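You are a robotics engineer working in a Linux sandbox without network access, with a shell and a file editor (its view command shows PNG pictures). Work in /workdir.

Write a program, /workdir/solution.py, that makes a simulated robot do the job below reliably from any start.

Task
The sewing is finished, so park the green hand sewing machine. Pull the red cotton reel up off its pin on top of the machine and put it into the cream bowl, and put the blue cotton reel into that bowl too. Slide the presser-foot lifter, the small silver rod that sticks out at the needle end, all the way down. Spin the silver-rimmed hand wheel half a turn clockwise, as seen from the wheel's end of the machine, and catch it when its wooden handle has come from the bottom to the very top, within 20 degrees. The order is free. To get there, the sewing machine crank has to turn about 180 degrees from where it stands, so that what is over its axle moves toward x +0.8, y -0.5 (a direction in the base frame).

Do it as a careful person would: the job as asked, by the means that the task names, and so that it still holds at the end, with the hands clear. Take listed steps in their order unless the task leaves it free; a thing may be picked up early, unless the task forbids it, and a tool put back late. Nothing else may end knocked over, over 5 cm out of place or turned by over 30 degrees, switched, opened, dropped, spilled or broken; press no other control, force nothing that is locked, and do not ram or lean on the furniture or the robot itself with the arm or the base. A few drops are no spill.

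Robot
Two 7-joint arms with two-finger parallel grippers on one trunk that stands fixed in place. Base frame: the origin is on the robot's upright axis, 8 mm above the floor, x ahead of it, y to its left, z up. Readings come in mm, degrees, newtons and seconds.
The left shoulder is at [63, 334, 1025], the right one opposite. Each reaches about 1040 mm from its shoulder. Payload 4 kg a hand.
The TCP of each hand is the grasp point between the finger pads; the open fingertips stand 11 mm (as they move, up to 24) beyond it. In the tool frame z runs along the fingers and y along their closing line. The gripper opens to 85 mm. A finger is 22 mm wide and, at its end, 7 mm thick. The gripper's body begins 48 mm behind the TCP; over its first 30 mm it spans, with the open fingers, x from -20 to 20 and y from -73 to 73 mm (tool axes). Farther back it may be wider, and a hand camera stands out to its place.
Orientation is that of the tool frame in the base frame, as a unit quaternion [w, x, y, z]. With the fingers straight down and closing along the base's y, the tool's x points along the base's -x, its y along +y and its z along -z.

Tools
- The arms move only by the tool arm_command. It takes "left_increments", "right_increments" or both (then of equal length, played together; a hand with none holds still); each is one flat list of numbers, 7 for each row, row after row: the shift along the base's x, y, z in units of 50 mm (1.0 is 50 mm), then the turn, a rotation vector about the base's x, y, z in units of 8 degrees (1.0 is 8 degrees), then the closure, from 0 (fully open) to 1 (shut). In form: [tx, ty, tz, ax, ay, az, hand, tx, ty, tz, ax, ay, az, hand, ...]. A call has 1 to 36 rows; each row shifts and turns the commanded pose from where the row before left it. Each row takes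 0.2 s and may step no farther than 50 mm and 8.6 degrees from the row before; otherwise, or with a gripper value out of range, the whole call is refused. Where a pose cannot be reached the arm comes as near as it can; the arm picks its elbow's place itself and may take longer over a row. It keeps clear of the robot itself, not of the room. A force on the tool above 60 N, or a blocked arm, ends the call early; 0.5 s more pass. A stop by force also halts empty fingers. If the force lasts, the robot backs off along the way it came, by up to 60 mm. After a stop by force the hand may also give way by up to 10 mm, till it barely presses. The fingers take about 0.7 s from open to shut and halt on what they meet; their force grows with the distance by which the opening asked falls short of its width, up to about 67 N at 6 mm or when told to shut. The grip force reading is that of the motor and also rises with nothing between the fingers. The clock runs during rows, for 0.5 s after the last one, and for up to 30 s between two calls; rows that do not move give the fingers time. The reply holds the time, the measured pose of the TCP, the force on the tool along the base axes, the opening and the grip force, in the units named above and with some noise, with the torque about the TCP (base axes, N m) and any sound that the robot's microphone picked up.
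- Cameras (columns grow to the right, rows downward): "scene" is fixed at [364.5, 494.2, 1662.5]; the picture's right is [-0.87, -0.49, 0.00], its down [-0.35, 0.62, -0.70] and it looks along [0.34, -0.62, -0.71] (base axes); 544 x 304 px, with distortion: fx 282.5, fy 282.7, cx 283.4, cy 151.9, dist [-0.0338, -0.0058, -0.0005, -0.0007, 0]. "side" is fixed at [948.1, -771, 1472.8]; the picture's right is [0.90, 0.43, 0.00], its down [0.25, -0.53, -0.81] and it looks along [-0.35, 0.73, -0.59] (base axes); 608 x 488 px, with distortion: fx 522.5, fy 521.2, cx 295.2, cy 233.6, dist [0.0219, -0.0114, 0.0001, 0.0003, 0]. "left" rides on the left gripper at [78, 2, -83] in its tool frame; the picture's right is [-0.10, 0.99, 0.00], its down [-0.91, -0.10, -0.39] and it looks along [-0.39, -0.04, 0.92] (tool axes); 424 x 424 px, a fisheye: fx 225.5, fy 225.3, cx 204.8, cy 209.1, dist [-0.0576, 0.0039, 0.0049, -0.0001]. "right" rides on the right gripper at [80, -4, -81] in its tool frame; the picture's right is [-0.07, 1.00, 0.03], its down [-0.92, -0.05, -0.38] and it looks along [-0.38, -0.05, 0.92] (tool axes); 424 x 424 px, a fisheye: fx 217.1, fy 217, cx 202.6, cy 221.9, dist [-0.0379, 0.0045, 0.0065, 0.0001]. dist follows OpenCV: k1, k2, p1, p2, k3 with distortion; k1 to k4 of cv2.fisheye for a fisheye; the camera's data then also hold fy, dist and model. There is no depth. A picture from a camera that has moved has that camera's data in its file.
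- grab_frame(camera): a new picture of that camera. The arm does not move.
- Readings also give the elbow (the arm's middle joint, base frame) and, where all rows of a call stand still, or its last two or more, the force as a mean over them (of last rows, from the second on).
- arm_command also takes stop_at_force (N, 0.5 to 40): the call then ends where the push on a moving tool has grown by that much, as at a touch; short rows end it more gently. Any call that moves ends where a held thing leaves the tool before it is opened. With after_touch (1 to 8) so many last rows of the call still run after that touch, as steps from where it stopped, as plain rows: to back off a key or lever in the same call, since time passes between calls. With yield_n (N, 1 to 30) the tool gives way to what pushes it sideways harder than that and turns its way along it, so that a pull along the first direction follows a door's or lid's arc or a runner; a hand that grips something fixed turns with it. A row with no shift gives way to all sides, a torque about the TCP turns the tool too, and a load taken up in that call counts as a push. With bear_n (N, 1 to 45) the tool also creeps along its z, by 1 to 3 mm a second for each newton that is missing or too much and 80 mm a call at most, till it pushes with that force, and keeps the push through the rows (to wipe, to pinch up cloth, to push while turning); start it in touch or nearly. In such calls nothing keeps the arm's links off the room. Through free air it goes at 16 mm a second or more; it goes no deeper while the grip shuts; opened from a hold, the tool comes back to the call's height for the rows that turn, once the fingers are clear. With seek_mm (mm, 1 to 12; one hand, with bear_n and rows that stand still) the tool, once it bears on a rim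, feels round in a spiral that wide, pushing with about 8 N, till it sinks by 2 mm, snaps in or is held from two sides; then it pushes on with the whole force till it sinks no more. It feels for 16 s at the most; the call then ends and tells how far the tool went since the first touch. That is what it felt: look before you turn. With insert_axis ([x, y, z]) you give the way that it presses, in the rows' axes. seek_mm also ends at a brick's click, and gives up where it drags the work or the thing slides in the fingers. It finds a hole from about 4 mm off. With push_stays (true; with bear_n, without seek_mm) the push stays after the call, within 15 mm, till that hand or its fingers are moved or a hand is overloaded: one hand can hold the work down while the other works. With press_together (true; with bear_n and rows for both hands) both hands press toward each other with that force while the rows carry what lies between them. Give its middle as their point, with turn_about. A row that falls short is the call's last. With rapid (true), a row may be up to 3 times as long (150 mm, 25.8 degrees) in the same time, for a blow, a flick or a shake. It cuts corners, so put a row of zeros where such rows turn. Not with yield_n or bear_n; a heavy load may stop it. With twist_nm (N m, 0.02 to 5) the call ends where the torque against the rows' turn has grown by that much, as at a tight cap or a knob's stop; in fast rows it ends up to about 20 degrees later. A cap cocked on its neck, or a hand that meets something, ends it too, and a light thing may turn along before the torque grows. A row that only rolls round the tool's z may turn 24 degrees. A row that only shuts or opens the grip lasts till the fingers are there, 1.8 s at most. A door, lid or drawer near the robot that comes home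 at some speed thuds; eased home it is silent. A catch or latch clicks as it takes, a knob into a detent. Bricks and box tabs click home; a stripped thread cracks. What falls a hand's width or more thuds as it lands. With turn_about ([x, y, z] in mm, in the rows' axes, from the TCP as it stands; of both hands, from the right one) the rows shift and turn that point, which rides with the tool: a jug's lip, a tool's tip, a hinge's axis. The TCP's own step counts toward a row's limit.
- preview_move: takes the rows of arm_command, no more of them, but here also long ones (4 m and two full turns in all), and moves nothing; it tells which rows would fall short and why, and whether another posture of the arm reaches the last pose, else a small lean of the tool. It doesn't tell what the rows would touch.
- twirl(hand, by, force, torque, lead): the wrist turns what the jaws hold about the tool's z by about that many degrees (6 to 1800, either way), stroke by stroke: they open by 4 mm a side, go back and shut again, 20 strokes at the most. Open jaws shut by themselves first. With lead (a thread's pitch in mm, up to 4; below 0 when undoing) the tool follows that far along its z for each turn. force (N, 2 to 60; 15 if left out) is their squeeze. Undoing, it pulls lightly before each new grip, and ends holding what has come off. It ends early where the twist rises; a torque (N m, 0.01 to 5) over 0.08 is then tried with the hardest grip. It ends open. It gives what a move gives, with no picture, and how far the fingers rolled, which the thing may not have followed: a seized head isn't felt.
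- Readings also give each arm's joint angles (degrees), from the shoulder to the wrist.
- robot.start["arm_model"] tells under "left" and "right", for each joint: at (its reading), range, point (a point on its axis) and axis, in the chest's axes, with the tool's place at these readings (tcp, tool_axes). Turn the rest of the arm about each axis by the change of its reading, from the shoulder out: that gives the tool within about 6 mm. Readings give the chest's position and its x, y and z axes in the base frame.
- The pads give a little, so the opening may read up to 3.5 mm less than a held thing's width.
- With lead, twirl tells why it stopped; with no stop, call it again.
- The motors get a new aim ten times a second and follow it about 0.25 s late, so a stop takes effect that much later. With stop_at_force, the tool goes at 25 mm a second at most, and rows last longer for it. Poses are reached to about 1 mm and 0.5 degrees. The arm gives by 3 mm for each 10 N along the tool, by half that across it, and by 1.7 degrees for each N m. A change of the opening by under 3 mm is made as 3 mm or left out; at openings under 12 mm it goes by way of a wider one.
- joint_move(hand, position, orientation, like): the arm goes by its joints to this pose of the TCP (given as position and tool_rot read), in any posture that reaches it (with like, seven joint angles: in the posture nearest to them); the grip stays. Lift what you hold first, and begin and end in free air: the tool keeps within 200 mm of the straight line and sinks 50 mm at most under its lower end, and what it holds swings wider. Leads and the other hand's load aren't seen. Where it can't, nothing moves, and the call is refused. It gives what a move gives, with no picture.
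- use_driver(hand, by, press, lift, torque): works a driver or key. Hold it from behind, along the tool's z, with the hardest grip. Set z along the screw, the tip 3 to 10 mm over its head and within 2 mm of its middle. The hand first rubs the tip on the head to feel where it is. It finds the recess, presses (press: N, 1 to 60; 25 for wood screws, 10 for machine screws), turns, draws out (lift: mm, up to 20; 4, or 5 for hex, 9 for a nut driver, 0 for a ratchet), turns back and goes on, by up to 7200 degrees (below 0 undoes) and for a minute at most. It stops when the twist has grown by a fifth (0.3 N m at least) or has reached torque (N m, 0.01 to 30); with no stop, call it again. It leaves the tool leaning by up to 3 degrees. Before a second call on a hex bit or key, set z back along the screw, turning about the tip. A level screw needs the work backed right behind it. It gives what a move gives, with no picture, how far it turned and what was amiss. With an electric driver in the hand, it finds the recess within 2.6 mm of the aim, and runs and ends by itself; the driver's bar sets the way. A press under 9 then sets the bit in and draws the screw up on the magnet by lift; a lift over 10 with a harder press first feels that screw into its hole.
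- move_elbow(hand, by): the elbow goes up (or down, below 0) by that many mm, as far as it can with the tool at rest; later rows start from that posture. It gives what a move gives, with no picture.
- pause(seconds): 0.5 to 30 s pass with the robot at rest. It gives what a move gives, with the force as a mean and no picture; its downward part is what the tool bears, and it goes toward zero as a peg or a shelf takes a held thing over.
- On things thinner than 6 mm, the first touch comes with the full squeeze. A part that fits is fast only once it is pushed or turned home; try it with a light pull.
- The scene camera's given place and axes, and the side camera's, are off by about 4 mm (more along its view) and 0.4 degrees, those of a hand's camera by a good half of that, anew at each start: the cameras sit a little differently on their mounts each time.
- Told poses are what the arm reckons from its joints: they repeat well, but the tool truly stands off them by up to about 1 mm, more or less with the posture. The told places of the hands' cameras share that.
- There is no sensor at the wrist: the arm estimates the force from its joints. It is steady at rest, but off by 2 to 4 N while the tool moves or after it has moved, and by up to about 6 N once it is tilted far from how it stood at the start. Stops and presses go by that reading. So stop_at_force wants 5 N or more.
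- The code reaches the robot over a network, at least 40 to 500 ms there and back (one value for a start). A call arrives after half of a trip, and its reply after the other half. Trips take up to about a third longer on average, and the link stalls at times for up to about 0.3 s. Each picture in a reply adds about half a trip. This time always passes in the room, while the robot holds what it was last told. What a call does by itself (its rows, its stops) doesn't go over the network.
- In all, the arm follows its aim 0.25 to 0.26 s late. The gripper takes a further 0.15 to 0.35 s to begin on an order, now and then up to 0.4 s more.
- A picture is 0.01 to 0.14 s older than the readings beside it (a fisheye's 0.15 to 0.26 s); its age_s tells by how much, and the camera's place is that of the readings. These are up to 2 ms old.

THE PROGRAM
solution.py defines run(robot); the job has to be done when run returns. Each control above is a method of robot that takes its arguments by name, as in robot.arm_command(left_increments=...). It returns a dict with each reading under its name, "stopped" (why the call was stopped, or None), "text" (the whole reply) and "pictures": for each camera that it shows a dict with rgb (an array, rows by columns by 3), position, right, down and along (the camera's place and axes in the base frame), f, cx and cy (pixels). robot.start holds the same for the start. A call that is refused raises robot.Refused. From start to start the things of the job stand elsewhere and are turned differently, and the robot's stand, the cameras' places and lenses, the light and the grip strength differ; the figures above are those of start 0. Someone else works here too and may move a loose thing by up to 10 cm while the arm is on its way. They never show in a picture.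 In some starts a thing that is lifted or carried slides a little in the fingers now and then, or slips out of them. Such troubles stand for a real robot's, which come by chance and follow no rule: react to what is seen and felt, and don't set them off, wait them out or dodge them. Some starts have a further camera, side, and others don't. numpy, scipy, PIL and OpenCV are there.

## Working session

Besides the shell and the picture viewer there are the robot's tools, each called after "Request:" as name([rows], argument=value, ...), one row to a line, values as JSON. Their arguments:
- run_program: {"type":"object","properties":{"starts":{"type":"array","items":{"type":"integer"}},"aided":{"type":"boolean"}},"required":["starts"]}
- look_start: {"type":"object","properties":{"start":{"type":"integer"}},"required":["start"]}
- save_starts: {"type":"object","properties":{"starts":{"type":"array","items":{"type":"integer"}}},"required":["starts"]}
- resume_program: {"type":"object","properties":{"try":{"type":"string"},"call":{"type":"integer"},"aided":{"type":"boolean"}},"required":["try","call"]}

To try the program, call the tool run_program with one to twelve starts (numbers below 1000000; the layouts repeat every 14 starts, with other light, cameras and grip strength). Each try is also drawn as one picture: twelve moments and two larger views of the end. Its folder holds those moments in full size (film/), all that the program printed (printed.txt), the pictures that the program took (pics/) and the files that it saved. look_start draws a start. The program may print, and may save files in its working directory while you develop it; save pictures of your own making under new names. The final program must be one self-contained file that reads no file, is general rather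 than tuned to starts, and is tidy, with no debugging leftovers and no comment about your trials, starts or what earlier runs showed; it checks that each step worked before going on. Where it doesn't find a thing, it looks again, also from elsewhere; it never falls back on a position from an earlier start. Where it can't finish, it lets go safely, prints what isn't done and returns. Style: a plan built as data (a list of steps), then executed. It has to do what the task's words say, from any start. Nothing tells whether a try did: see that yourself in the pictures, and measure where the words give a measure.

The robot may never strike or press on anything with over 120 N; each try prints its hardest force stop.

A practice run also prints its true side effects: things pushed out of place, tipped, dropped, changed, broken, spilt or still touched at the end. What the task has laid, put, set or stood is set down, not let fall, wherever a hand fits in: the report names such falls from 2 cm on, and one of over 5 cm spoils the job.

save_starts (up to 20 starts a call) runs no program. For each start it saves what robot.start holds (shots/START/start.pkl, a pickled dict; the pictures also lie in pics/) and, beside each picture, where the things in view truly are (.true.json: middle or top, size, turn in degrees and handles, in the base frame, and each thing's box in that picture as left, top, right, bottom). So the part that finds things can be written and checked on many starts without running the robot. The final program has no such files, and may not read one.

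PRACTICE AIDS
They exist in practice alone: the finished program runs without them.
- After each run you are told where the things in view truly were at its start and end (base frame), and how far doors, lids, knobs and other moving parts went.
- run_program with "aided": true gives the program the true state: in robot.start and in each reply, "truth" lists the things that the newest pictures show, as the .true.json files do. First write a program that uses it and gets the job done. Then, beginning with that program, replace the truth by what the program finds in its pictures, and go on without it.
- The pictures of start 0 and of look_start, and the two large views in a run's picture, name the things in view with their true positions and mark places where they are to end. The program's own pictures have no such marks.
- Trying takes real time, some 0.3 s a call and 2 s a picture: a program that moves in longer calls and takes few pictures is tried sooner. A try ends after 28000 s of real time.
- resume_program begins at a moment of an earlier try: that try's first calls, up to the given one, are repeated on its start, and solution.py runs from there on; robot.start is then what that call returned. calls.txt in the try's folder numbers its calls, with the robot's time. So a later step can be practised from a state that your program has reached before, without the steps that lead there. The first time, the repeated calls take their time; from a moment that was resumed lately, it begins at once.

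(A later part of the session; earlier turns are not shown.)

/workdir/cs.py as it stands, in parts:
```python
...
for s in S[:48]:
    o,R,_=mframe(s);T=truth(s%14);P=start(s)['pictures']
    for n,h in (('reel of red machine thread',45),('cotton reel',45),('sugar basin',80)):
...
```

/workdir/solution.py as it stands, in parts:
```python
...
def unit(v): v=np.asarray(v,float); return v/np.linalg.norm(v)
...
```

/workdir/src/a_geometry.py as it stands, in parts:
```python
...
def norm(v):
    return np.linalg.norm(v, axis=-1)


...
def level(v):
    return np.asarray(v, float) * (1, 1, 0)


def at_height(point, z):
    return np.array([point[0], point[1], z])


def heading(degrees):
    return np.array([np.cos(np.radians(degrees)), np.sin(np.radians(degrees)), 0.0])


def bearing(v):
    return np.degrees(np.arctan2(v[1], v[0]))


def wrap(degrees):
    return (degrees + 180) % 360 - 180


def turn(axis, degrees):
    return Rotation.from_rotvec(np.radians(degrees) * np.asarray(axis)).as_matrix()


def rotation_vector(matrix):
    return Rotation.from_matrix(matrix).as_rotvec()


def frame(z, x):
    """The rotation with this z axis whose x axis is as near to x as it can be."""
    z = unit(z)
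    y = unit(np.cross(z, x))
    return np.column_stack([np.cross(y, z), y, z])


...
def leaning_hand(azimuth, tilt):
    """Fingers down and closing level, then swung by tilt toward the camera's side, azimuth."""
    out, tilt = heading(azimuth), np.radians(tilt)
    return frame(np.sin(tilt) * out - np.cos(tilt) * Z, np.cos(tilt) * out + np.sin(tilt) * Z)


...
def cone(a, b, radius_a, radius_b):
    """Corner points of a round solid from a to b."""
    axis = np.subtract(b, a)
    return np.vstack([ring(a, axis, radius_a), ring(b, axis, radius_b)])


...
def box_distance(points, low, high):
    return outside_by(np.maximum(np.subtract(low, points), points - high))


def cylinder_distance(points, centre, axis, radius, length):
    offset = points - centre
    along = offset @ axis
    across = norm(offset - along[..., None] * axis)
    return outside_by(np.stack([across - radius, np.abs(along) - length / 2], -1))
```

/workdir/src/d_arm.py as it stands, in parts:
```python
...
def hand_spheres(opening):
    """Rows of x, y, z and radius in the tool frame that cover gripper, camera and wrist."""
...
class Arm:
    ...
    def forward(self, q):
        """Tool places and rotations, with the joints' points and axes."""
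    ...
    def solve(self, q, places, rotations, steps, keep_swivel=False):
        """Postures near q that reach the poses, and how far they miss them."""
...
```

```bash
cd /workdir; cat > src/b_things.py <<'E'
# -------------------------------------------------------------------------------- the things


@dataclass
class Machine:
    """Where the sewing machine stands, and its shape in its own frame."""

    origin: np.ndarray
    yaw: float
    size: float = 1.0

    BED_HEIGHT = 47.0
    PIN_TOP = 282.0
    REEL_SEAT = np.array([0.0, 0.0, 254.0])
    AXLE_HEIGHT = 205.0
    CRANK_RADIUS = 60.0
    HANDLE_WIDTH = 19.0
    ROD = np.array([250.0, -14.4, 150.0])
    ROD_WIDTH = 11.0
    ROD_TRAVEL = 27.0
    BASE = ((-171, -120, 0), (289, 120, BED_HEIGHT))
    BULK = [BASE,
            ((-103, -42, 0), (-19, 42, 70)),
            ((-95, -32, 0), (-29, 32, 237)),
            ((-125, -21, 176), (230, 21, 233)),
            ((188, -22, 120), (230, 22, 243)),
            ((196, -20, 0), (224, 20, 120)),
            ((204, -18, 0), (216, 12, 272))]

    @property
    def rot(self):
        return turn(Z, self.yaw)

    def place(self, local):
        return self.origin + self.size * np.asarray(local, float) @ self.rot.T

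    def local(self, points):
        return (points - self.origin) @ self.rot / self.size

    def on_crank(self, angle, x=-200.0, radius=CRANK_RADIUS):
        """A point of the crank when it is turned clockwise from the bottom by angle."""
        return self.place(x * X + self.AXLE_HEIGHT * Z - radius * turn(X, angle) @ Z)

    def angle_of(self, point):
        _, y, z = self.local(point)
        return np.degrees(np.arctan2(y, self.AXLE_HEIGHT - z))

    def distance(self, points):
        """Distance to the machine, leaving out handle, lifter and reel pin."""
        p = self.local(points)
        parts = [box_distance(p, low, high) for low, high in self.BULK]
        parts.append(cylinder_distance(p, (-144, 0, self.AXLE_HEIGHT), X, 71, 40))
        return np.min(parts, 0) * self.size


@dataclass
class Bowl:
    """Where the bowl stands; origin is the middle of its foot."""

    origin: np.ndarray
    yaw: float = 0.0
    size: float = 1.0

    RADIUS = 53.5
    HEIGHT = 51.0
    WALL = 4.0
    INSIDE = np.array([(0, 7), (22, 7), (33, 13), (43, 27), (50, 51)], float)

    def place(self, local):
        return self.origin + self.size * np.asarray(local, float)

    def floor(self, radius):
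        """Height of the inside at this distance from the middle."""
        return self.origin[2] + self.size * np.interp(radius / self.size, *self.INSIDE.T)

    def distance(self, points):
        p = (points - self.origin) / self.size
        cut = np.stack([norm(p[..., :2]), p[..., 2]], -1)
        line = self.INSIDE + np.array([0.4, -0.4]) * self.WALL
        gaps = []
        for a, b in zip(line, line[1:]):
            share = np.clip((cut - a) @ (b - a) / ((b - a) @ (b - a)), 0, 1)
            gaps.append(norm(cut - a - share[..., None] * (b - a)))
        return (np.min(gaps, 0) - self.WALL / 2) * self.size

    def holds(self, reel):
        p = (reel.centre - self.origin) / self.size
        return norm(p[:2]) < self.RADIUS - 12 and p[2] < self.HEIGHT + 5


@dataclass
class Reel:
    colour: str
    centre: np.ndarray
    axis: np.ndarray

    RADIUS = 15.7
    LENGTHS = {"red": 36.0, "blue": 42.0}

    @property
    def length(self):
        return self.LENGTHS[self.colour]

    @property
    def half_height(self):
        upright = min(abs(self.axis[2]), 1.0)
        return upright * self.length / 2 + np.sqrt(1 - upright ** 2) * self.RADIUS

    def rims(self):
        end = self.axis * self.length / 2
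        return cone(self.centre - end, self.centre + end, self.RADIUS, self.RADIUS)

    def distance(self, points):
        return cylinder_distance(points, self.centre, self.axis, self.RADIUS, self.length)


@dataclass
class Wall:
    point: np.ndarray
    normal: np.ndarray

    def distance(self, points):
        return (points - self.point) @ self.normal


@dataclass
class Scene:
    """What is known about the work; None stands for not known."""

    machine: Machine = None
    wall: Wall = None
    bowl: Bowl = None
    reels: dict = field(default_factory=lambda: dict.fromkeys(Reel.LENGTHS))
    crank_angle: float = None
    lifter_down: bool = False

    @property
    def desk(self):
        return self.machine.origin[2]

    def on_pin(self, reel):
        return norm(reel.centre - self.machine.place(Machine.REEL_SEAT)) < 15

    def distance(self, points, ignore=None):
        """Distance to the nearest thing; ignore names a reel's colour or the handle."""
        things = [self.machine, self.wall, self.bowl]
        things += [reel for colour, reel in self.reels.items() if colour != ignore]
        gaps = [points[..., 2] - self.desk] + [thing.distance(points) for thing in things if thing]
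        if ignore != "handle" and self.crank_angle is not None:
            handle = self.machine.on_crank(self.crank_angle, -193)
            gaps.append(cylinder_distance(points, handle, self.machine.rot @ X, 14, 62))
        return np.min(gaps, 0)


E
cat > src/e_plan.py <<'E'
# ------------------------------------------------------------------------------------ routes


@dataclass
class Route:
    """One way for one hand to make a move: named (place, rotation) poses, in order."""

    hand: str
    poses: dict
    cost: float
    detail: object = None
    posture: np.ndarray = None


def between(start, end, count):
    """count poses on the straight way from start to end, the end included."""
    shares = np.arange(1, count + 1)[:, None] / count
    swing = rotation_vector(end[1] @ start[1].T)
    return start[0] + shares * (end[0] - start[0]), Rotation.from_rotvec(shares * swing).as_matrix() @ start[1]


def step_count(start, end, mm, degrees):
    swing = np.degrees(np.arccos(np.clip((np.trace(end[1] @ start[1].T) - 1) / 2, -1, 1)))
    return int(max(1, np.ceil(norm(end[0] - start[0]) / mm), np.ceil(swing / degrees)))


def sample_routes(routes):
    """Places and rotations along the routes, equally many for each."""
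    longest = max(len(route.poses) for route in routes)
    chains = [list(route.poses.values()) for route in routes]
    chains = [chain + chain[-1:] * (longest - len(chain)) for chain in chains]
    counts = [max(step_count(chain[i], chain[i + 1], 22, 12) for chain in chains) for i in range(longest - 1)]
    places, rotations = [], []
    for chain in chains:
        legs = [between(a, b, n) for a, b, n in zip(chain[:1] + chain, chain, [1] + counts)]
        places.append(np.concatenate([leg[0] for leg in legs]))
        rotations.append(np.concatenate([leg[1] for leg in legs]))
    return np.array(places), np.array(rotations)


def carried(places, rotations, offsets):
    """Tool-frame offsets in the base frame, for any number of poses."""
    return places[..., None, :] + offsets @ np.swapaxes(rotations, -1, -2)


class Planner:
    """Keeps the routes that the arms can follow clear of everything, and ranks them."""

    SWIVELS = (0, -30, 30)
    SHORT_LIST = 60

    def __init__(self, arms, scene):
        self.arms, self.scene = arms, scene

    def rank(self, routes, postures, opening, ignore=None, from_here=False):
        """With from_here the arm starts as it stands; else it may take any posture at the first pose."""
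        spheres, ranked = hand_spheres(opening), []
        for hand in HANDS:
            own = [route for route in routes if route.hand == hand]
            if not own:
                continue
            arm = self.arms[hand]
            places, rotations = sample_routes(own)
            gap = self.hand_gap(places, rotations, spheres, ignore)[:, int(from_here):].min(1)
            cost = np.array([route.cost for route in own]) + np.clip(5 - gap, 0, None)
            stretch = norm(places - 310 * rotations[..., 2] - arm.shoulder)
            clear = np.flatnonzero((gap > 1) & (stretch.max(1) < 730) & (stretch.min(1) > 250))
            clear = clear[np.argsort(cost[clear])][:self.SHORT_LIST]
            if not len(clear):
                continue
            if from_here:
                first = np.tile(postures[hand], (len(clear), 1))
            else:
                first = self.first_postures(arm, places[clear, 0], rotations[clear, 0])
            which = np.tile(clear, len(first) // len(clear))
            total = cost[which] + self.arm_cost(hand, postures, first, places[which], rotations[which])
            if not from_here:
                total += self.transfer_cost(hand, postures, first, spheres)
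            ranked += [replace(own[i], cost=c, posture=q) for i, c, q in zip(which, total, first) if c < np.inf]
        return sorted(ranked, key=lambda route: route.cost)

    def first_postures(self, arm, places, rotations):
        q = np.concatenate([arm.postures(places, rotations, swivel) for swivel in self.SWIVELS])
        flipped = q * (1, 1, 1, 1, 1, -1, 1) - np.pi * np.sign(q) * (0, 0, 0, 0, 1, 0, 1)
        return np.concatenate([q, flipped])

    def hand_gap(self, places, rotations, spheres, ignore=None):
        return (self.scene.distance(carried(places, rotations, spheres[:, :3]), ignore) - spheres[:, 3]).min(-1)

    def link_gap(self, hand, postures, q):
        """How far the links stay from the things and from the other arm."""
        other = HANDS[hand == "left"]
        tcp, _, joints, _ = self.arms[other].forward(postures[other][None])
        others = np.vstack([self.arms[other].links(postures[other][None])[0], np.linspace(joints[0, 5], tcp[0], 4)])
        links = self.arms[hand].links(q)
        apart = norm(links[:, :, None] - others).min((1, 2)) - LINK_RADIUS
        return np.minimum(self.scene.distance(links).min(1), apart) - LINK_RADIUS

    def arm_cost(self, hand, postures, q, places, rotations):
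        """Follows the routes as the arm would; infinite where it cannot."""
        arm, track, miss = self.arms[hand], [], 0
        for k in range(places.shape[1]):
            q, error = arm.solve(q, places[:, k], rotations[:, k], 3)
            track.append(q)
            miss = np.maximum(miss, error)
        track = np.stack(track, 1)
        margin = arm.margin(track).min(1)
        gap = np.min([self.link_gap(hand, postures, q) for q in track.transpose(1, 0, 2)[::-3]], 0)
        angles = np.degrees(track)
        elbow_bend, wrist_bend = angles[..., 3].min(1), np.abs(angles[..., 5]).min(1)
        cost = (np.clip(20 - margin, 0, None) / 3 + np.clip(45 - elbow_bend, 0, None) / 4
                + np.clip(25 - wrist_bend, 0, None) / 5 + np.clip(80 - gap, 0, None) / 15
                + np.abs(angles[..., 2]).max(1) / 25 + np.abs(np.diff(angles, axis=1)).sum((1, 2)) / 400)
        return np.where((miss < 2) & (margin > 4) & (gap > 25), cost, np.inf)

    def transfer_cost(self, hand, postures, goals, spheres):
        """Cost of the joint move to each first posture."""
        arm, gap = self.arms[hand], np.inf
        for share in np.linspace(0.1, 0.9, 7):
            q = postures[hand] + share * (goals - postures[hand])
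            tcp, tool, _, _ = arm.forward(q)
            gap = np.minimum(gap, np.minimum(self.hand_gap(tcp, tool, spheres), self.link_gap(hand, postures, q)))
        cost = np.degrees(np.abs(goals - postures[hand])).sum(1) / 250 + np.clip(80 - gap, 0, None) / 10
        return np.where(gap > 20, cost, np.inf)


E
cat > src/f_body.py <<'E'
# --------------------------------------------------------------------------------- the robot


class Setback(Exception):
    """A step did not go as it should."""


class Body:
    """The robot's controls in terms of poses, and its latest readings."""

    MOST_ROWS = 36

    def __init__(self, robot):
        self.robot = robot
        self.readings = robot.start
        self.arms = {hand: Arm(robot.start, hand) for hand in HANDS}
        self.closure = dict.fromkeys(HANDS, 0.0)

    def pose(self, hand):
        w, *xyz = self.readings[f"{hand}_tool_rot"]
        return np.array(self.readings[f"{hand}_position"], float), Rotation.from_quat([*xyz, w]).as_matrix()

    def width(self, hand):
        return self.readings[f"{hand}_width"]

    def force(self, hand):
        return np.array(self.readings[f"{hand}_force"], float)

    @property
    def postures(self):
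        return {hand: np.radians(self.readings[f"{hand}_joint angles"]) for hand in HANDS}

    def spheres(self):
        """Both arms as rows of x, y, z and radius in the base frame."""
        rows = []
        for hand, q in self.postures.items():
            own = hand_spheres(self.width(hand))
            links = self.arms[hand].links(q[None])[0]
            rows.append(np.column_stack([carried(*self.pose(hand), own[:, :3]), own[:, 3]]))
            rows.append(np.column_stack([links, np.full(len(links), LINK_RADIUS)]))
        return np.vstack(rows)

    def start_views(self):
        return [View(name, picture, self.spheres()) for name, picture in self.robot.start["pictures"].items()]

    def view(self, camera):
        """A new picture, taken once the arms are at rest."""
        self.readings = self.robot.pause(seconds=0.5)
        return View(camera, self.robot.grab_frame(camera=camera)["pictures"][camera], self.spheres())

    def rows(self, hand, poses, mm, degrees):
        rows, start = [], self.pose(hand)
        for end in poses:
            count = step_count(start, end, mm, degrees)
            swing = np.degrees(rotation_vector(end[1] @ start[1].T))
            rows += [[*(end[0] - start[0]) / count / 50, *swing / count / 8, self.closure[hand]]] * count
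            start = end
        return rows

    def still(self, hand):
        return [0] * 6 + [self.closure[hand]]

    def play(self, hand, rows, **options):
        """Plays rows; returns why they were stopped, or None."""
        for first in range(0, len(rows), self.MOST_ROWS):
            numbers = np.ravel(rows[first:first + self.MOST_ROWS]).tolist()
            self.readings = self.robot.arm_command(**{f"{hand}_increments": numbers}, **options)
            if self.readings["stopped"]:
                return self.readings["stopped"]
        return None

    def move(self, hand, *poses, mm=20, degrees=6, **options):
        """Goes through the poses, by mm and degrees a row at most, and checks that it arrived."""
        stopped = self.play(hand, self.rows(hand, poses, mm, degrees) + [self.still(hand)], **options)
        if stopped:
            raise Setback(f"the {hand} hand was stopped: {stopped}")
        if norm(self.pose(hand)[0] - poses[-1][0]) > 10:
            raise Setback(f"the {hand} hand fell short of its aim")

    def feel(self, hand, pose, force, mm):
        """Goes toward the pose until the push grows by force; tells whether it did."""
        return bool(self.play(hand, self.rows(hand, [pose], mm, 4), stop_at_force=force))

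    def set_opening(self, hand, opening):
        """Drives the fingers to this opening; returns the one they reach."""
        self.closure[hand] = float(np.clip(1 - opening / FULL_OPENING, 0, 1))
        self.play(hand, [self.still(hand)])
        return self.width(hand)

    def can_follow(self, hand, poses):
        numbers = np.ravel(self.rows(hand, poses, np.inf, 90)[:self.MOST_ROWS]).tolist()
        return "fall short" not in self.robot.preview_move(**{f"{hand}_increments": numbers})["text"]

    def swing_to(self, hand, pose, posture):
        """Goes to the pose by the joints; tells whether it got there."""
        x, y, z, w = Rotation.from_matrix(pose[1]).as_quat().tolist()
        try:
            self.readings = self.robot.joint_move(hand=hand, position=pose[0].tolist(), orientation=[w, x, y, z],
                                                  like=np.degrees(posture).tolist())
        except self.robot.Refused:
            return False
        return norm(self.pose(hand)[0] - pose[0]) < 10


E
cat > src/g_job.py <<'E'
# ----------------------------------------------------------------------------------- the job

TRAVEL_HEIGHT = 410.0
REEL_OPENING = 62.0
RELEASE_PLAY = 11.0
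CRANK_OPENING = 44.0
LIFTER_OPENING = 46.0


class Job:
    """The skills that the plan's steps call, and the checks that follow them."""

    def __init__(self, robot):
        self.body = Body(robot)
        self.scene = Scene()
        self.planner = Planner(self.body.arms, self.scene)
        self.fixed_cameras = [name for name in robot.start["pictures"] if name not in HANDS]
        self.first_views = self.body.start_views()
        self.parked = set()
        self.held = None

    # Getting about

    def overhead(self, hand, pose):
        """The pose at travel height from which the hand comes down to this one."""
        place, rotation = pose
        inward = level(self.body.arms[hand].shoulder - place)
        pull = np.clip(norm(inward) - 550, 0, 110)
        return at_height(place + pull * unit(inward), self.scene.desk + TRAVEL_HEIGHT), rotation

    def rise(self, hand):
        pose = self.body.pose(hand)
        if pose[0][2] < self.scene.desk + TRAVEL_HEIGHT - 25:
            lifted = at_height(pose[0], max(pose[0][2], self.scene.desk + 120)), pose[1]
            self.body.play(hand, self.body.rows(hand, [lifted, self.overhead(hand, pose)], 25, 6))

    def park(self, hand):
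        """Brings the hand to rest in front of its own shoulder."""
        if hand in self.parked:
            return
        self.rise(hand)
        shoulder = self.body.arms[hand].shoulder
        routes = [Route(hand, {"rest": (at_height(shoulder + ahead * X, self.scene.desk + TRAVEL_HEIGHT + 20),
                                        leaning_hand(azimuth, 0))}, abs(azimuth) / 60 + ahead / 50)
                  for ahead in (300, 380) for azimuth in (0, -60, 60, -120, 120)]
        for route in self.planner.rank(routes, self.body.postures, FULL_OPENING)[:8]:
            if self.body.swing_to(hand, route.poses["rest"], route.posture):
                self.parked.add(hand)
                return

    def begin(self, routes, opening, purpose, ignore=None):
        """Takes a hand to the first pose of the best of the routes and returns that route."""
        for fresh_start in (False, True):
            for hand in HANDS:
                self.park(hand) if fresh_start else self.rise(hand)
            ranked = self.planner.rank(routes, self.body.postures, opening, ignore)
            for route in ranked[:6]:
                first, *rest = route.poses.values()
                self.park(HANDS[route.hand == "left"])
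                self.parked.discard(route.hand)
                if self.body.swing_to(route.hand, first, route.posture):
                    if not rest or self.body.can_follow(route.hand, rest):
                        return route
        raise Setback(f"no clear way to {purpose}")

    def go_on(self, routes, opening, purpose, ignore=None):
        """The best of the routes, which all start where their hand is."""
        for route in self.planner.rank(routes, self.body.postures, opening, ignore, from_here=True)[:12]:
            if self.body.can_follow(route.hand, list(route.poses.values())):
                return route
        raise Setback(f"no clear way to {purpose}")

    # Looking

    def look_at(self, target, azimuth, away):
        """A hand camera's picture of the target, from about this side and level distance."""
        routes = []
        for hand, swing, further, roll in itertools.product(HANDS, (0, -20, 20, -45, 45), (0, 90, 200), (0, -60, 60)):
            eye = at_height(target + (away + further) * heading(azimuth + swing), self.scene.desk + TRAVEL_HEIGHT + 110)
            rotation = frame(target - eye, Z) @ turn(Z, roll)
            cost = abs(swing) / 6 + further / 30 + abs(roll) / 20
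            routes.append(Route(hand, {"look": (eye - rotation @ CAMERA_ON_TOOL, rotation)}, cost))
        return self.body.view(self.begin(routes, FULL_OPENING, "look").hand)

    def search_machine(self):
        """Looks for the machine with the cameras as they stand, then with the hands turned about."""
        views = self.first_views or [self.body.view(name) for name in self.fixed_cameras + list(HANDS)]
        self.first_views = None
        machine = find_machine(views)
        for azimuth, hand in itertools.product((20, 65), HANDS):
            if machine:
                break
            arm = self.body.arms[hand]
            azimuth *= np.sign(arm.shoulder[1])
            pose = arm.shoulder + 330 * heading(azimuth / 2) + 280 * Z, leaning_hand(azimuth, 30)
            self.parked.discard(hand)
            if self.body.swing_to(hand, pose, arm.postures(pose[0][None], pose[1][None], 0)[0]):
                views.append(self.body.view(hand))
                machine = find_machine(views)
        if not machine:
            raise Setback("the sewing machine is not to be seen")
        return machine, views

    def survey(self):
        """Finds the machine, measures it from two sides, and finds the other things."""
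        scene = self.scene
        scene.machine, views = self.search_machine()
        scene.wall = find_wall(views, scene.machine)
        middle = scene.machine.place((60, 50, 100))
        close = [self.look_at(middle, scene.machine.yaw + side, 290) for side in (55, 130)]
        scene.machine, agreement = fit_machine(scene.machine, views + close)
        if agreement < GOOD_FIT:
            raise Setback("the close pictures do not fit the machine")
        scene.wall = find_wall(close, scene.machine)
        scene.crank_angle = find_crank_angle(close, scene.machine)
        scene.bowl = find_bowl(close, scene)
        for colour in scene.reels:
            scene.reels[colour] = find_reel(colour, close, scene)
        self.surveyed = True

    # The reels

    def pick_routes(self, reel):
        scene, routes = self.scene, []
        bottom = reel.centre[2] - reel.half_height
        for hand, azimuth, tilt in itertools.product(HANDS, range(0, 360, 15), (0, 12, 24, 36, 46, 56)):
            shoulder = self.body.arms[hand].shoulder
            aside = wrap(azimuth - bearing(reel.centre - shoulder))
            rotation = leaning_hand(azimuth, tilt)
            askew = abs(rotation[:, 1] @ reel.axis)
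            if abs(aside) > (100 if tilt else 150) or askew > 0.3:
                continue
            grasp = at_height(reel.centre - 4 * rotation[:, 2], bottom + FINGER_REACH + 5)
            hover = grasp - 95 * rotation[:, 2], rotation
            poses = {"entry": self.overhead(hand, hover), "hover": hover, "grasp": (grasp, rotation),
                     "lifted": (grasp + 68 * Z, rotation)}
            at_bowl = leaning_hand(bearing(scene.bowl.origin - shoulder), tilt)
            poses["over the bowl"] = scene.bowl.place(200 * Z), at_bowl
            poses["at the bowl"] = scene.bowl.place(100 * Z), at_bowl
            routes.append(Route(hand, poses, tilt / 6 + abs(aside) / 60 + 10 * askew))
        return routes

    def pick_up(self, colour):
        scene, body = self.scene, self.body
        route = self.begin(self.pick_routes(scene.reels[colour]), REEL_OPENING, f"reach the {colour} reel", colour)
        hand, poses = route.hand, route.poses
        body.move(hand, poses["hover"])
        reel = find_reel(colour, [body.view(hand)], scene)
        shift = reel.centre - scene.reels[colour].centre
        scene.reels[colour] = reel
        if norm(shift) > 15:
            raise Setback("moved")
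        body.set_opening(hand, REEL_OPENING)
        place, rotation = poses["grasp"]
        body.move(hand, (place + shift - 45 * rotation[:, 2], rotation), mm=12)
        body.view(hand)
        body.move(hand, (place + shift, rotation), mm=5, stop_at_force=10)
        width = body.set_opening(hand, 0)
        if not 20 < width < 48:
            raise Setback(f"the fingers closed to {width:.0f} mm, so they missed the {colour} reel")
        place, rotation = body.pose(hand)
        self.held = hand, Reel(colour, (reel.centre - place) @ rotation, reel.axis @ rotation)
        scene.reels[colour] = None
        body.move(hand, (place + 68 * Z, rotation), mm=5)

    def bowl_routes(self):
        scene, (hand, held) = self.scene, self.held
        bowl, start = scene.bowl, self.body.pose(hand)
        others = [reel for reel in scene.reels.values() if reel]
        outward = bearing(bowl.origin - self.body.arms[hand].shoulder)
        facing = bearing(np.cross(start[1][:, 1], -Z))
        routes = []
        for aside, offset, side in itertools.product(range(-90, 91, 30), (15, 19, 23, 27), range(0, 360, 30)):
            rotation = turn(Z, outward + aside - facing) @ start[1]
            reel = Reel(held.colour, at_height(bowl.origin + offset * heading(outward + side), 0), rotation @ held.axis)
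            rims = reel.rims()
            rest = (bowl.floor(norm(level(rims - bowl.origin))) - rims[:, 2]).max()
            column = np.vstack([rims + (rest + up) * Z for up in (0, 12, 24)])
            gap = min([other.distance(column).min() for other in others] + [np.inf])
            if gap < 0:
                continue
            down = reel.centre + rest * Z - rotation @ held.centre
            hover = down + 55 * Z - 55 * rotation[:, 2]
            poses = {"start": start, "clear": self.clear_of_machine(start, hover), "hover": (hover, rotation),
                     "above": (down + 55 * Z, rotation), "down": (down, rotation)}
            routes.append(Route(hand, poses, abs(aside) / 60 + offset / 2 + 1.5 * max(0, 3 - gap)))
        return routes

    def clear_of_machine(self, pose, goal):
        """The pose, at the same height, from which the load can sink toward the goal."""
        machine = self.scene.machine
        place, rotation = pose
        across = machine.local(place)[1]
        side = np.sign(machine.local(goal)[1])
        return place + machine.rot @ Y * side * max(0, 70 - side * across), rotation

    def put_in_bowl(self):
        scene, body, (hand, held) = self.scene, self.body, self.held
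        opening = body.width(hand) + RELEASE_PLAY
        poses = self.go_on(self.bowl_routes(), opening, "reach into the bowl").poses
        body.move(hand, poses["clear"], poses["hover"])
        view = body.view(hand)
        scene.bowl = find_bowl([view], scene)
        poses = self.go_on(self.bowl_routes(), opening, "reach into the bowl").poses
        body.move(hand, poses["above"], mm=12)
        body.view(hand)
        body.feel(hand, poses["down"], 6, 2.5)
        body.view(hand)
        body.set_opening(hand, opening)
        self.held = None
        body.move(hand, poses["above"], mm=8)
        body.set_opening(hand, FULL_OPENING)
        views = [body.view(hand)]
        body.move(hand, poses["hover"])
        views.append(body.view(hand))
        scene.bowl = find_bowl(views, scene)
        for colour in scene.reels:
            scene.reels[colour] = find_reel(colour, views, scene)
        self.look_at(scene.bowl.origin, bearing(self.body.arms[hand].shoulder - scene.bowl.origin), 200)

    def stow_reel(self, colour):
        self.pick_up(colour)
        self.put_in_bowl()

    def reel_is_stowed(self, colour):
        reel, bowl = self.scene.reels[colour], self.scene.bowl
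        return bool(reel and bowl and bowl.holds(reel))

    # The lifter

    def side_hand(self, end, pitch, skew):
        """Fingers across a rod that lies along the axle, the camera toward the machine's end (+1 or -1).

        They come from the robot's side, pitch degrees downward and skew degrees from beyond the end.
        """
        machine = self.scene.machine
        side = np.sign(machine.local(np.zeros(3))[1])
        level_hand = frame(-end * np.sin(np.radians(skew)) * X - side * np.cos(np.radians(skew)) * Y, end * X)
        return machine.rot @ turn(X, side * pitch) @ level_hand

    def lifter_routes(self):
        machine, routes = self.scene.machine, []
        for hand, pitch, skew in itertools.product(HANDS, (8, 16, 25, 35, 45, 55), (0, 15, 30, 45)):
            rotation = self.side_hand(1, pitch, skew)
            top = machine.place(Machine.ROD + (3 + skew / 5) * X) - 5 * rotation[:, 2]
            bottom = top - Machine.ROD_TRAVEL * Z
            hover = top - 75 * rotation[:, 2], rotation
            poses = {"entry": self.overhead(hand, hover), "hover": hover, "top": (top, rotation),
                     "bottom": (bottom, rotation), "out": (bottom - 50 * rotation[:, 2], rotation)}
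            routes.append(Route(hand, poses, abs(pitch - 25) / 8 + skew / 12))
        return routes

    def lower_lifter(self):
        body, machine = self.body, self.scene.machine
        route = self.begin(self.lifter_routes(), LIFTER_OPENING, "reach the lifter")
        hand, poses = route.hand, route.poses
        body.move(hand, poses["hover"])
        before = find_lifter_drop(body.view(hand), machine)
        body.set_opening(hand, LIFTER_OPENING)
        body.move(hand, poses["top"], mm=5, stop_at_force=12)
        width = body.set_opening(hand, 0)
        if abs(width - Machine.ROD_WIDTH) > 5:
            raise Setback(f"the fingers closed to {width:.0f} mm, so they missed the lifter")
        place, rotation = body.pose(hand)
        travel = Machine.ROD_TRAVEL * machine.size
        for beyond in (6, 25):
            body.feel(hand, (place - (travel + beyond) * Z, rotation), 40, 2)
            if place[2] - body.pose(hand)[0][2] > travel - 1:
                break
        body.set_opening(hand, LIFTER_OPENING)
        body.move(hand, poses["out"], poses["hover"], mm=8)
        after = find_lifter_drop(body.view(hand), machine)
        self.scene.lifter_down = after > 24

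    # The wheel

    def strokes(self, angle, pitch, skew, span):
        """Arcs of poses that bring the handle from angle to the top, the hand turning with the crank."""
        machine = self.scene.machine
        count = int(np.ceil(abs(180 - angle) / (span + 2)))
        stops = np.linspace(angle, 180, max(count, 1) + 1)
        middle = self.side_hand(-1, pitch, skew)
        arcs = []
        for a, b in zip(stops, stops[1:]):
            rotations = [(c, turn(machine.rot @ X, c - (a + b) / 2) @ middle) for c in np.linspace(a, b, 13)]
            arcs.append([(machine.on_crank(c) - 4 * rotation[:, 2], rotation) for c, rotation in rotations])
        return arcs

    def wheel_routes(self, angle):
        routes = []
        for hand, low, skew, span in itertools.product(HANDS, (-4, 8, 20, 32, 44), (-8, 0, 15, 30), (22, 30, 45)):
            grip = low + span / 2, skew, span
            arcs = self.strokes(angle, *grip)
            (first, start), (last, end) = arcs[0][0], arcs[-1][-1]
            hover = first - 75 * start[:, 2], start
            poses = {"entry": self.overhead(hand, hover), "hover": hover}
            poses.update({(i, k): arc[k] for i, arc in enumerate(arcs) for k in (0, 6, 12)})
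            poses["out"] = last - 70 * end[:, 2], end
            routes.append(Route(hand, poses, abs(skew) / 10 + (45 - span) / 8 + max(0, 15 - low) / 8, grip))
        return routes

    def turn_wheel(self):
        scene, body = self.scene, self.body
        route = self.begin(self.wheel_routes(scene.crank_angle), CRANK_OPENING, "reach the wheel's handle", "handle")
        hand, poses = route.hand, route.poses
        body.move(hand, poses["hover"])
        scene.crank_angle = find_crank_angle([body.view(hand)], scene.machine)
        body.set_opening(hand, CRANK_OPENING)
        for arc in self.strokes(scene.crank_angle, *route.detail):
            body.move(hand, arc[0], mm=5, degrees=4, stop_at_force=15)
            width = body.set_opening(hand, Machine.HANDLE_WIDTH - 6)
            if not 15 < width < 25:
                raise Setback(f"the fingers closed to {width:.0f} mm, so they missed the wheel's handle")
            body.move(hand, *arc[1:], stop_at_force=40)
            body.set_opening(hand, CRANK_OPENING)
        body.move(hand, poses["out"], mm=8)
        body.set_opening(hand, FULL_OPENING)
        scene.crank_angle = find_crank_angle([body.view(hand)], scene.machine)


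E
cat > src/aided.py <<'E'
TRUTH={}
GOOD_FIT=0.5
np.set_printoptions(precision=1,suppress=True,linewidth=200)
class View:
    def __init__(s,*a): pass
def t_machine():
    T=TRUTH
    r=np.array(T['reel of red machine thread']['centre']);h=np.array(T['sewing machine crank']['handles'][0]);l=np.array(T['presser foot lifter']['handles'][0]);p=np.array(T['sewing machine crank']['pivot'])
    yaw=bearing(l-h)+np.degrees(np.arctan2(14.4,443));R=turn(Z,yaw)
    return Machine(np.mean([r-R@[0,0,254],h-R@[-193,0,144.8],l-R@[250,-14.4,149.8],p-R@[-122,0,204.8]],0),yaw)
def find_machine(v): return t_machine()
def fit_machine(m,v): return m,1
def find_wall(v,m): return Wall(m.place((0,-370,0)),m.rot@heading(120))
def find_crank_angle(v,m): return TRUTH['sewing machine crank']['now']
def find_lifter_drop(v,m): return TRUTH['presser foot lifter']['now']
def find_bowl(v,s): t=TRUTH['sugar basin'];return Bowl(at_height(t['centre'],s.desk))
def find_reel(c,v,s):
    t=TRUTH['cotton reel' if c=='blue' else 'reel of red machine thread'];print('   truth',c,np.array(t['centre'])-s.bowl.origin,t['tilt']);return Reel(c,np.array(t['centre']),Z)
class Spy:
    def __init__(s,robot): s.r=robot;s.start=robot.start;s.Refused=robot.Refused;s.job=None;s.note(robot.start)
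    def note(s,rep):
        for t in rep.get('truth') or []: TRUTH[t['name']]=t
    def __getattr__(s,name):
        def call(**kw):
            try: rep=getattr(s.r,name)(**kw)
            except s.Refused as e: print('REFUSED',name,e);raise
            s.note(rep)
            h=kw.get('hand') or ('left' if 'left_increments' in kw else 'right')
            if name=='preview_move':
                if 'every row' not in rep['text']: print('PREVIEW',rep['text'])
            elif name in('arm_command','joint_move'):
                m=s.job.scene.machine;p=np.array(rep[h+'_position']);F=np.array(rep[h+'_force'])
                print('%6.1f'%rep['t'],name[:3],h[0],m.local(p) if m else p,'F',F@m.rot if m else F,'w',rep[h+'_width'],'q',np.round(rep[h+'_joint angles']).astype(int),rep['stopped'] or '',*[l for l in rep['text'].split('\n') if 'sound' in l or 'heard' in l])
            elif name=='grab_frame': print('       pic',kw['camera'])
            return rep
        return call
def run(robot):
    import time
    spy=Spy(robot);job=spy.job=Job(spy)
    for f,a in ((job.survey,()),(job.stow_reel,('red',)),(job.stow_reel,('blue',)),(job.lower_lifter,()),(job.turn_wheel,())):
        print('==',f.__name__,a,'cpu %.1f'%time.process_time())
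        for k in range(2):
            try: f(*a);break
            except Setback as e:
                print('SETBACK',e)
                for h in HANDS:
                    if job.body.closure[h]: job.body.set_opening(h,50)
                if a:
                    job.look_at(job.scene.machine.place((100,150,0)),job.scene.machine.yaw+90,200)
                    job.scene.reels[a[0]]=find_reel(a[0],0,job.scene)
    for h in HANDS: job.park(h)
E
cat src/[a-g]_*.py src/aided.py > solution.py; python3 -c "import solution"
```

```text
(no output)
```

Request:
run_program(starts=[0,2], aided=true)

```text
start 0: the program crashed; ended at 151 s after 95 calls; force stops 0; side effects: reel is still touched; sewing foot was not taken as far as it goes; picture: runs/006_start0/film.png
truly, at the start (base frame, mm): reel of red machine thread middle [772.0, -255.0, 1005.0], turned -30.0 degrees; sugar basin middle [658.0, 193.0, 777.0], turned -152.0 degrees; cotton reel middle [640.0, -54.0, 772.0], turned -18.0 degrees; presser foot lifter middle [906.0, -71.0, 873.0], slid to 0.2 (shut 0.0, open 27.0); sewing machine crank middle [696.0, -374.0, 950.0], turned to 0.0 degrees (shut 0.0, open 360.0)
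truly, at the end (base frame, mm): reel of red machine thread middle [656.0, 187.0, 773.0], turned 32.0 degrees; sugar basin middle [658.0, 193.0, 777.0], turned -152.0 degrees; cotton reel middle [577.0, -40.0, 1153.0], turned 21.0 degrees; presser foot lifter middle [906.0, -71.0, 873.0], slid to 0.2 (shut 0.0, open 27.0); sewing machine crank middle [696.0, -374.0, 950.0], turned to 0.0 degrees (shut 0.0, open 360.0); needle bar middle [878.0, -76.0, 861.0], slid to 2.0 (shut 0.0, open 30.0)
truly, parts that move: presser foot lifter slides from 0 (shut) to 27 (open) mm: 0.2 at the start, 0.2 to 0.2 on the way, 0.2 at the end; sewing machine crank turns from 0 (shut) to 360 (open) degrees: 0 at the start, 0 to 0 on the way, 0 at the end; needle bar slides from 0 (shut) to 30 (open) mm: 2 at the start, 2 to 2 on the way, 2 at the end; sewing table scrap drawer slides from 0 (shut) to 352 (open) mm: 52.6 at the start, 52.6 to 52.6 on the way, 52.6 at the end; sewing table button drawer slides from 0 (shut) to 352 (open) mm: 0 at the start, 0 to 0 on the way, 0 at the end; sewing table thread drawer slides from 0 (shut) to 352 (open) mm: 54.8 at the start, 54.8 to 54.8 on the way, 54.8 at the end
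4 -1  5 83  0 98  1] 
 146.2 arm l [ 75.1 284.  409.8] F [ 1.9 -0.3  1.4] w 52.4 q [  47   14   -2   94 -124  -34  109] 
REFUSED joint_move it found no way there; nothing moved
REFUSED joint_move it found no way there; nothing moved
REFUSED joint_move it found no way there; nothing moved
REFUSED joint_move it found no way there; nothing moved
REFUSED joint_move it found no way there; nothing moved
REFUSED joint_move it found no way there; nothing moved
REFUSED joint_move it found no way there; nothing moved
REFUSED joint_move it found no way there; nothing moved
REFUSED joint_move it found no way there; nothing moved
REFUSED joint_move it found no way there; nothing moved
REFUSED joint_move it found no way there; nothing moved
REFUSED joint_move it found no way there; nothing moved
REFUSED joint_move it found no way there; nothing moved
REFUSED joint_move it found no way there; nothing moved
REFUSED joint_move it found no way there; nothing moved
REFUSED joint_move it found no way there; nothing moved
REFUSED joint_move it found no way there; nothing moved
REFUSED joint_move it found no way there; nothing moved
REFUSED joint_move it found no way there; nothing moved
REFUSED joint_move it found no way there; nothing moved
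Traceback (most recent call last):
  File "solution.py", line 941, in run
    try: f(*a);break
         ~^^^^
  File "solution.py", line 800, in stow_reel
    self.pick_up(colour)
    ~~~~~~~~~~~~^^^^^^^^
  File "solution.py", line 738, in pick_up
    raise Setback(f"the fingers closed to {width:.0f} mm, so they missed the {colour} reel")
<run_path>.Setback: the fingers closed to 51 mm, so they missed the blue reel

During handling of the above exception, another exception occurred:

Traceback (most recent call last):
  File "solution.py", line 947, in run
    job.look_at(job.scene.machine.place((100,150,0)),job.scene.machine.yaw+90,200)
    ~~~~~~~~~~~^^^^^^^^^^^^^^^^^^^^^^^^^^^^^^^^^^^^^^^^^^^^^^^^^^^^^^^^^^^^^^^^^^^
  File "solution.py", line 661, in look_at
    return self.body.view(self.begin(routes, FULL_OPENING, "look").hand)
                          ~~~~~~~~~~^^^^^^^^^^^^^^^^^^^^^^^^^^^^^^
  File "solution.py", line 642, in begin
    raise Setback(f"no clear way to {purpose}")
<run_path>.Setback: no clear way to look

start 2: the program ran to its end; ended at 301 s after 146 calls; force stops 0; side effects: none; picture: runs/006_start2/film.png
truly, at the start (base frame, mm): reel of red machine thread middle [886.0, 340.0, 1007.0], turned -61.0 degrees; sugar basin middle [568.0, 484.0, 779.0], turned 57.0 degrees; cotton reel middle [656.0, 376.0, 774.0], turned 40.0 degrees; presser foot lifter middle [827.0, 560.0, 875.0], slid to 0.2 (shut 0.0, open 27.0); sewing machine crank middle [931.0, 206.0, 952.0], turned to 0.0 degrees (shut 0.0, open 360.0)
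truly, at the end (base frame, mm): reel of red machine thread middle [583.0, 482.0, 776.0], turned -64.0 degrees; sugar basin middle [567.0, 483.0, 779.0], turned 57.0 degrees; cotton reel middle [553.0, 480.0, 782.0], turned 57.0 degrees; presser foot lifter middle [825.0, 560.0, 848.0], slid to 27.0 (shut 0.0, open 27.0); sewing machine crank middle [930.0, 206.0, 964.0], turned to 178.3 degrees (shut 0.0, open 360.0)
truly, parts that move: presser foot lifter slides from 0 (shut) to 27 (open) mm: 0.2 at the start, 0.2 to 27 on the way, 27 at the end; sewing machine crank turns from 0 (shut) to 360 (open) degrees: 0 at the start, -0.1 to 178.3 on the way, 178.3 at the end; needle bar slides from 0 (shut) to 30 (open) mm: 2 at the start, 2 to 27.8 on the way, 27.7 at the end; sewing table button drawer slides from 0 (shut) to 352 (open) mm: 0 at the start, 0 to 0 on the way, 0 at the end; sewing table scrap drawer slides from 0 (shut) to 352 (open) mm: 0 at the start, 0 to 0 on the way, 0 at the end; sewing table thread drawer slides from 0 (shut) to 352 (open) mm: 0 at the start, 0 to 0 on the way, 0 at the end
  0.3] w 17.2 q [ 29  77   4  60 126  64 -59] 
 240.7 arm l [-200.2   59.5  182.5] F [-2.  -0.7 -3.2] w 17.2 q [ 25  63  -6  63 104  48 -32] 
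 242.0 arm l [-200.4   59.6  183.6] F [-0.7  1.3 -1.1] w 43.9 q [ 25  63  -6  63 104  48 -32] 
 244.1 arm l [-199.7   59.4  182. ] F [-0.1 -1.6 -1.5] w 43.9 q [ 31  73   4  64 125  64 -59] 
 246.5 arm l [-199.8   59.5  181.3] F [-0.2 -1.1 -1. ] w 17.2 q [ 30  73   4  64 125  64 -59] 
 249.8 arm l [-200.    64.6  206.2] F [ 0.   2.3 -3. ] w 17.2 q [ 25  60  -7  65 103  48 -30] 
 252.2 arm l [-200.    64.6  206.4] F [ 1.5 -0.6 -0.8] w 43.9 q [ 25  60  -7  65 103  47 -30] 
 255.1 arm l [-198.9   62.7  204.6] F [-1.1 -0.8  1.4] w 43.9 q [ 31  71   4  66 125  64 -58] 
 256.7 arm l [-200.1   63.3  204.6] F [-3.  -0.8 -0.6] w 17.2 q [ 31  71   4  66 125  64 -58] 
 260.0 arm l [-200.4   59.4  228.1] F [-1.5  0.3 -2. ] w 17.2 q [ 25  59  -6  63 100  47 -26] 
 261.5 arm l [-199.3   58.9  229.4] F [0.5 0.7 0.6] w 43.9 q [ 25  59  -6  63 100  47 -26] 
 263.5 arm l [-200.2   59.7  227.5] F [-0.7 -2.3  2.4] w 43.9 q [ 31  68   5  66 123  62 -56] 
 265.2 arm l [-200.3   59.7  227.3] F [-0.2 -2.2  2.5] w 17.2 q [ 31  68   5  66 123  62 -56] 
 268.5 arm l [-200.4   47.4  248. ] F [-3.1 -0.5 -1. ] w 17.2 q [ 24  58  -6  60  97  46 -21] 
 269.9 arm l [-199.7   46.1  249.1] F [-1.9 -1.2  0.8] w 43.9 q [ 24  58  -6  60  98  46 -22] 
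 272.0 arm l [-200.8   46.4  247.2] F [ 0.1 -1.7  0.1] w 43.9 q [ 30  68   6  64 122  59 -54] 
 273.8 arm l [-200.5   46.3  246.9] F [ 0.8 -2.5 -0.4] w 17.2 q [ 30  68   6  64 122  59 -54] 
 277.0 arm l [-200.6   27.8  261. ] F [-3.2  1.4 -1.4] w 17.2 q [ 23  60  -6  55  94  44 -16] 
 278.3 arm l [-199.6   26.6  262.3] F [ 0.9 -2.1  0. ] w 43.9 q [ 23  60  -6  54  93  44 -15] 
 280.4 arm l [-200.2   27.4  259.2] F [-2.1 -1.2 -0.7] w 43.9 q [ 30  68   8  60 121  56 -53] 
 282.1 arm l [-200.    27.5  260.1] F [-1.4 -1.   2. ] w 17.2 q [ 30  68   8  60 122  56 -53] 
 285.4 arm l [-200.     4.   266.4] F [2.3 2.5 3.4] w 17.2 q [22 62 -7 47 89 43 -8] 
 287.6 arm l [-200.1    4.   266.3] F [0.8 0.6 0.3] w 43.9 q [22 62 -7 47 89 43 -9] 
 290.3 arm l [-200.2   69.7  287.2] F [-0.7 -1.7 -0.2] w 43.9 q [ 26  53  -4  63  94  46 -20] 
 291.8 arm l [-200.1   69.4  286.9] F [-0.8 -1.6 -0.2] w 85.3 q [ 26  53  -4  63  94  46 -20] 
       pic left
 295.4 arm l [-141.6  163.   409.8] F [ 0.9 -1.4  0.7] w 85.3 q [ 28  32  -6  81  89  49 -15] 
 300.8 joi l [161.3 504.2 429.8] F [ 1.8 -0.3  1.1] w 85.3 q [-1 -2  0 83  0 98  1]
```

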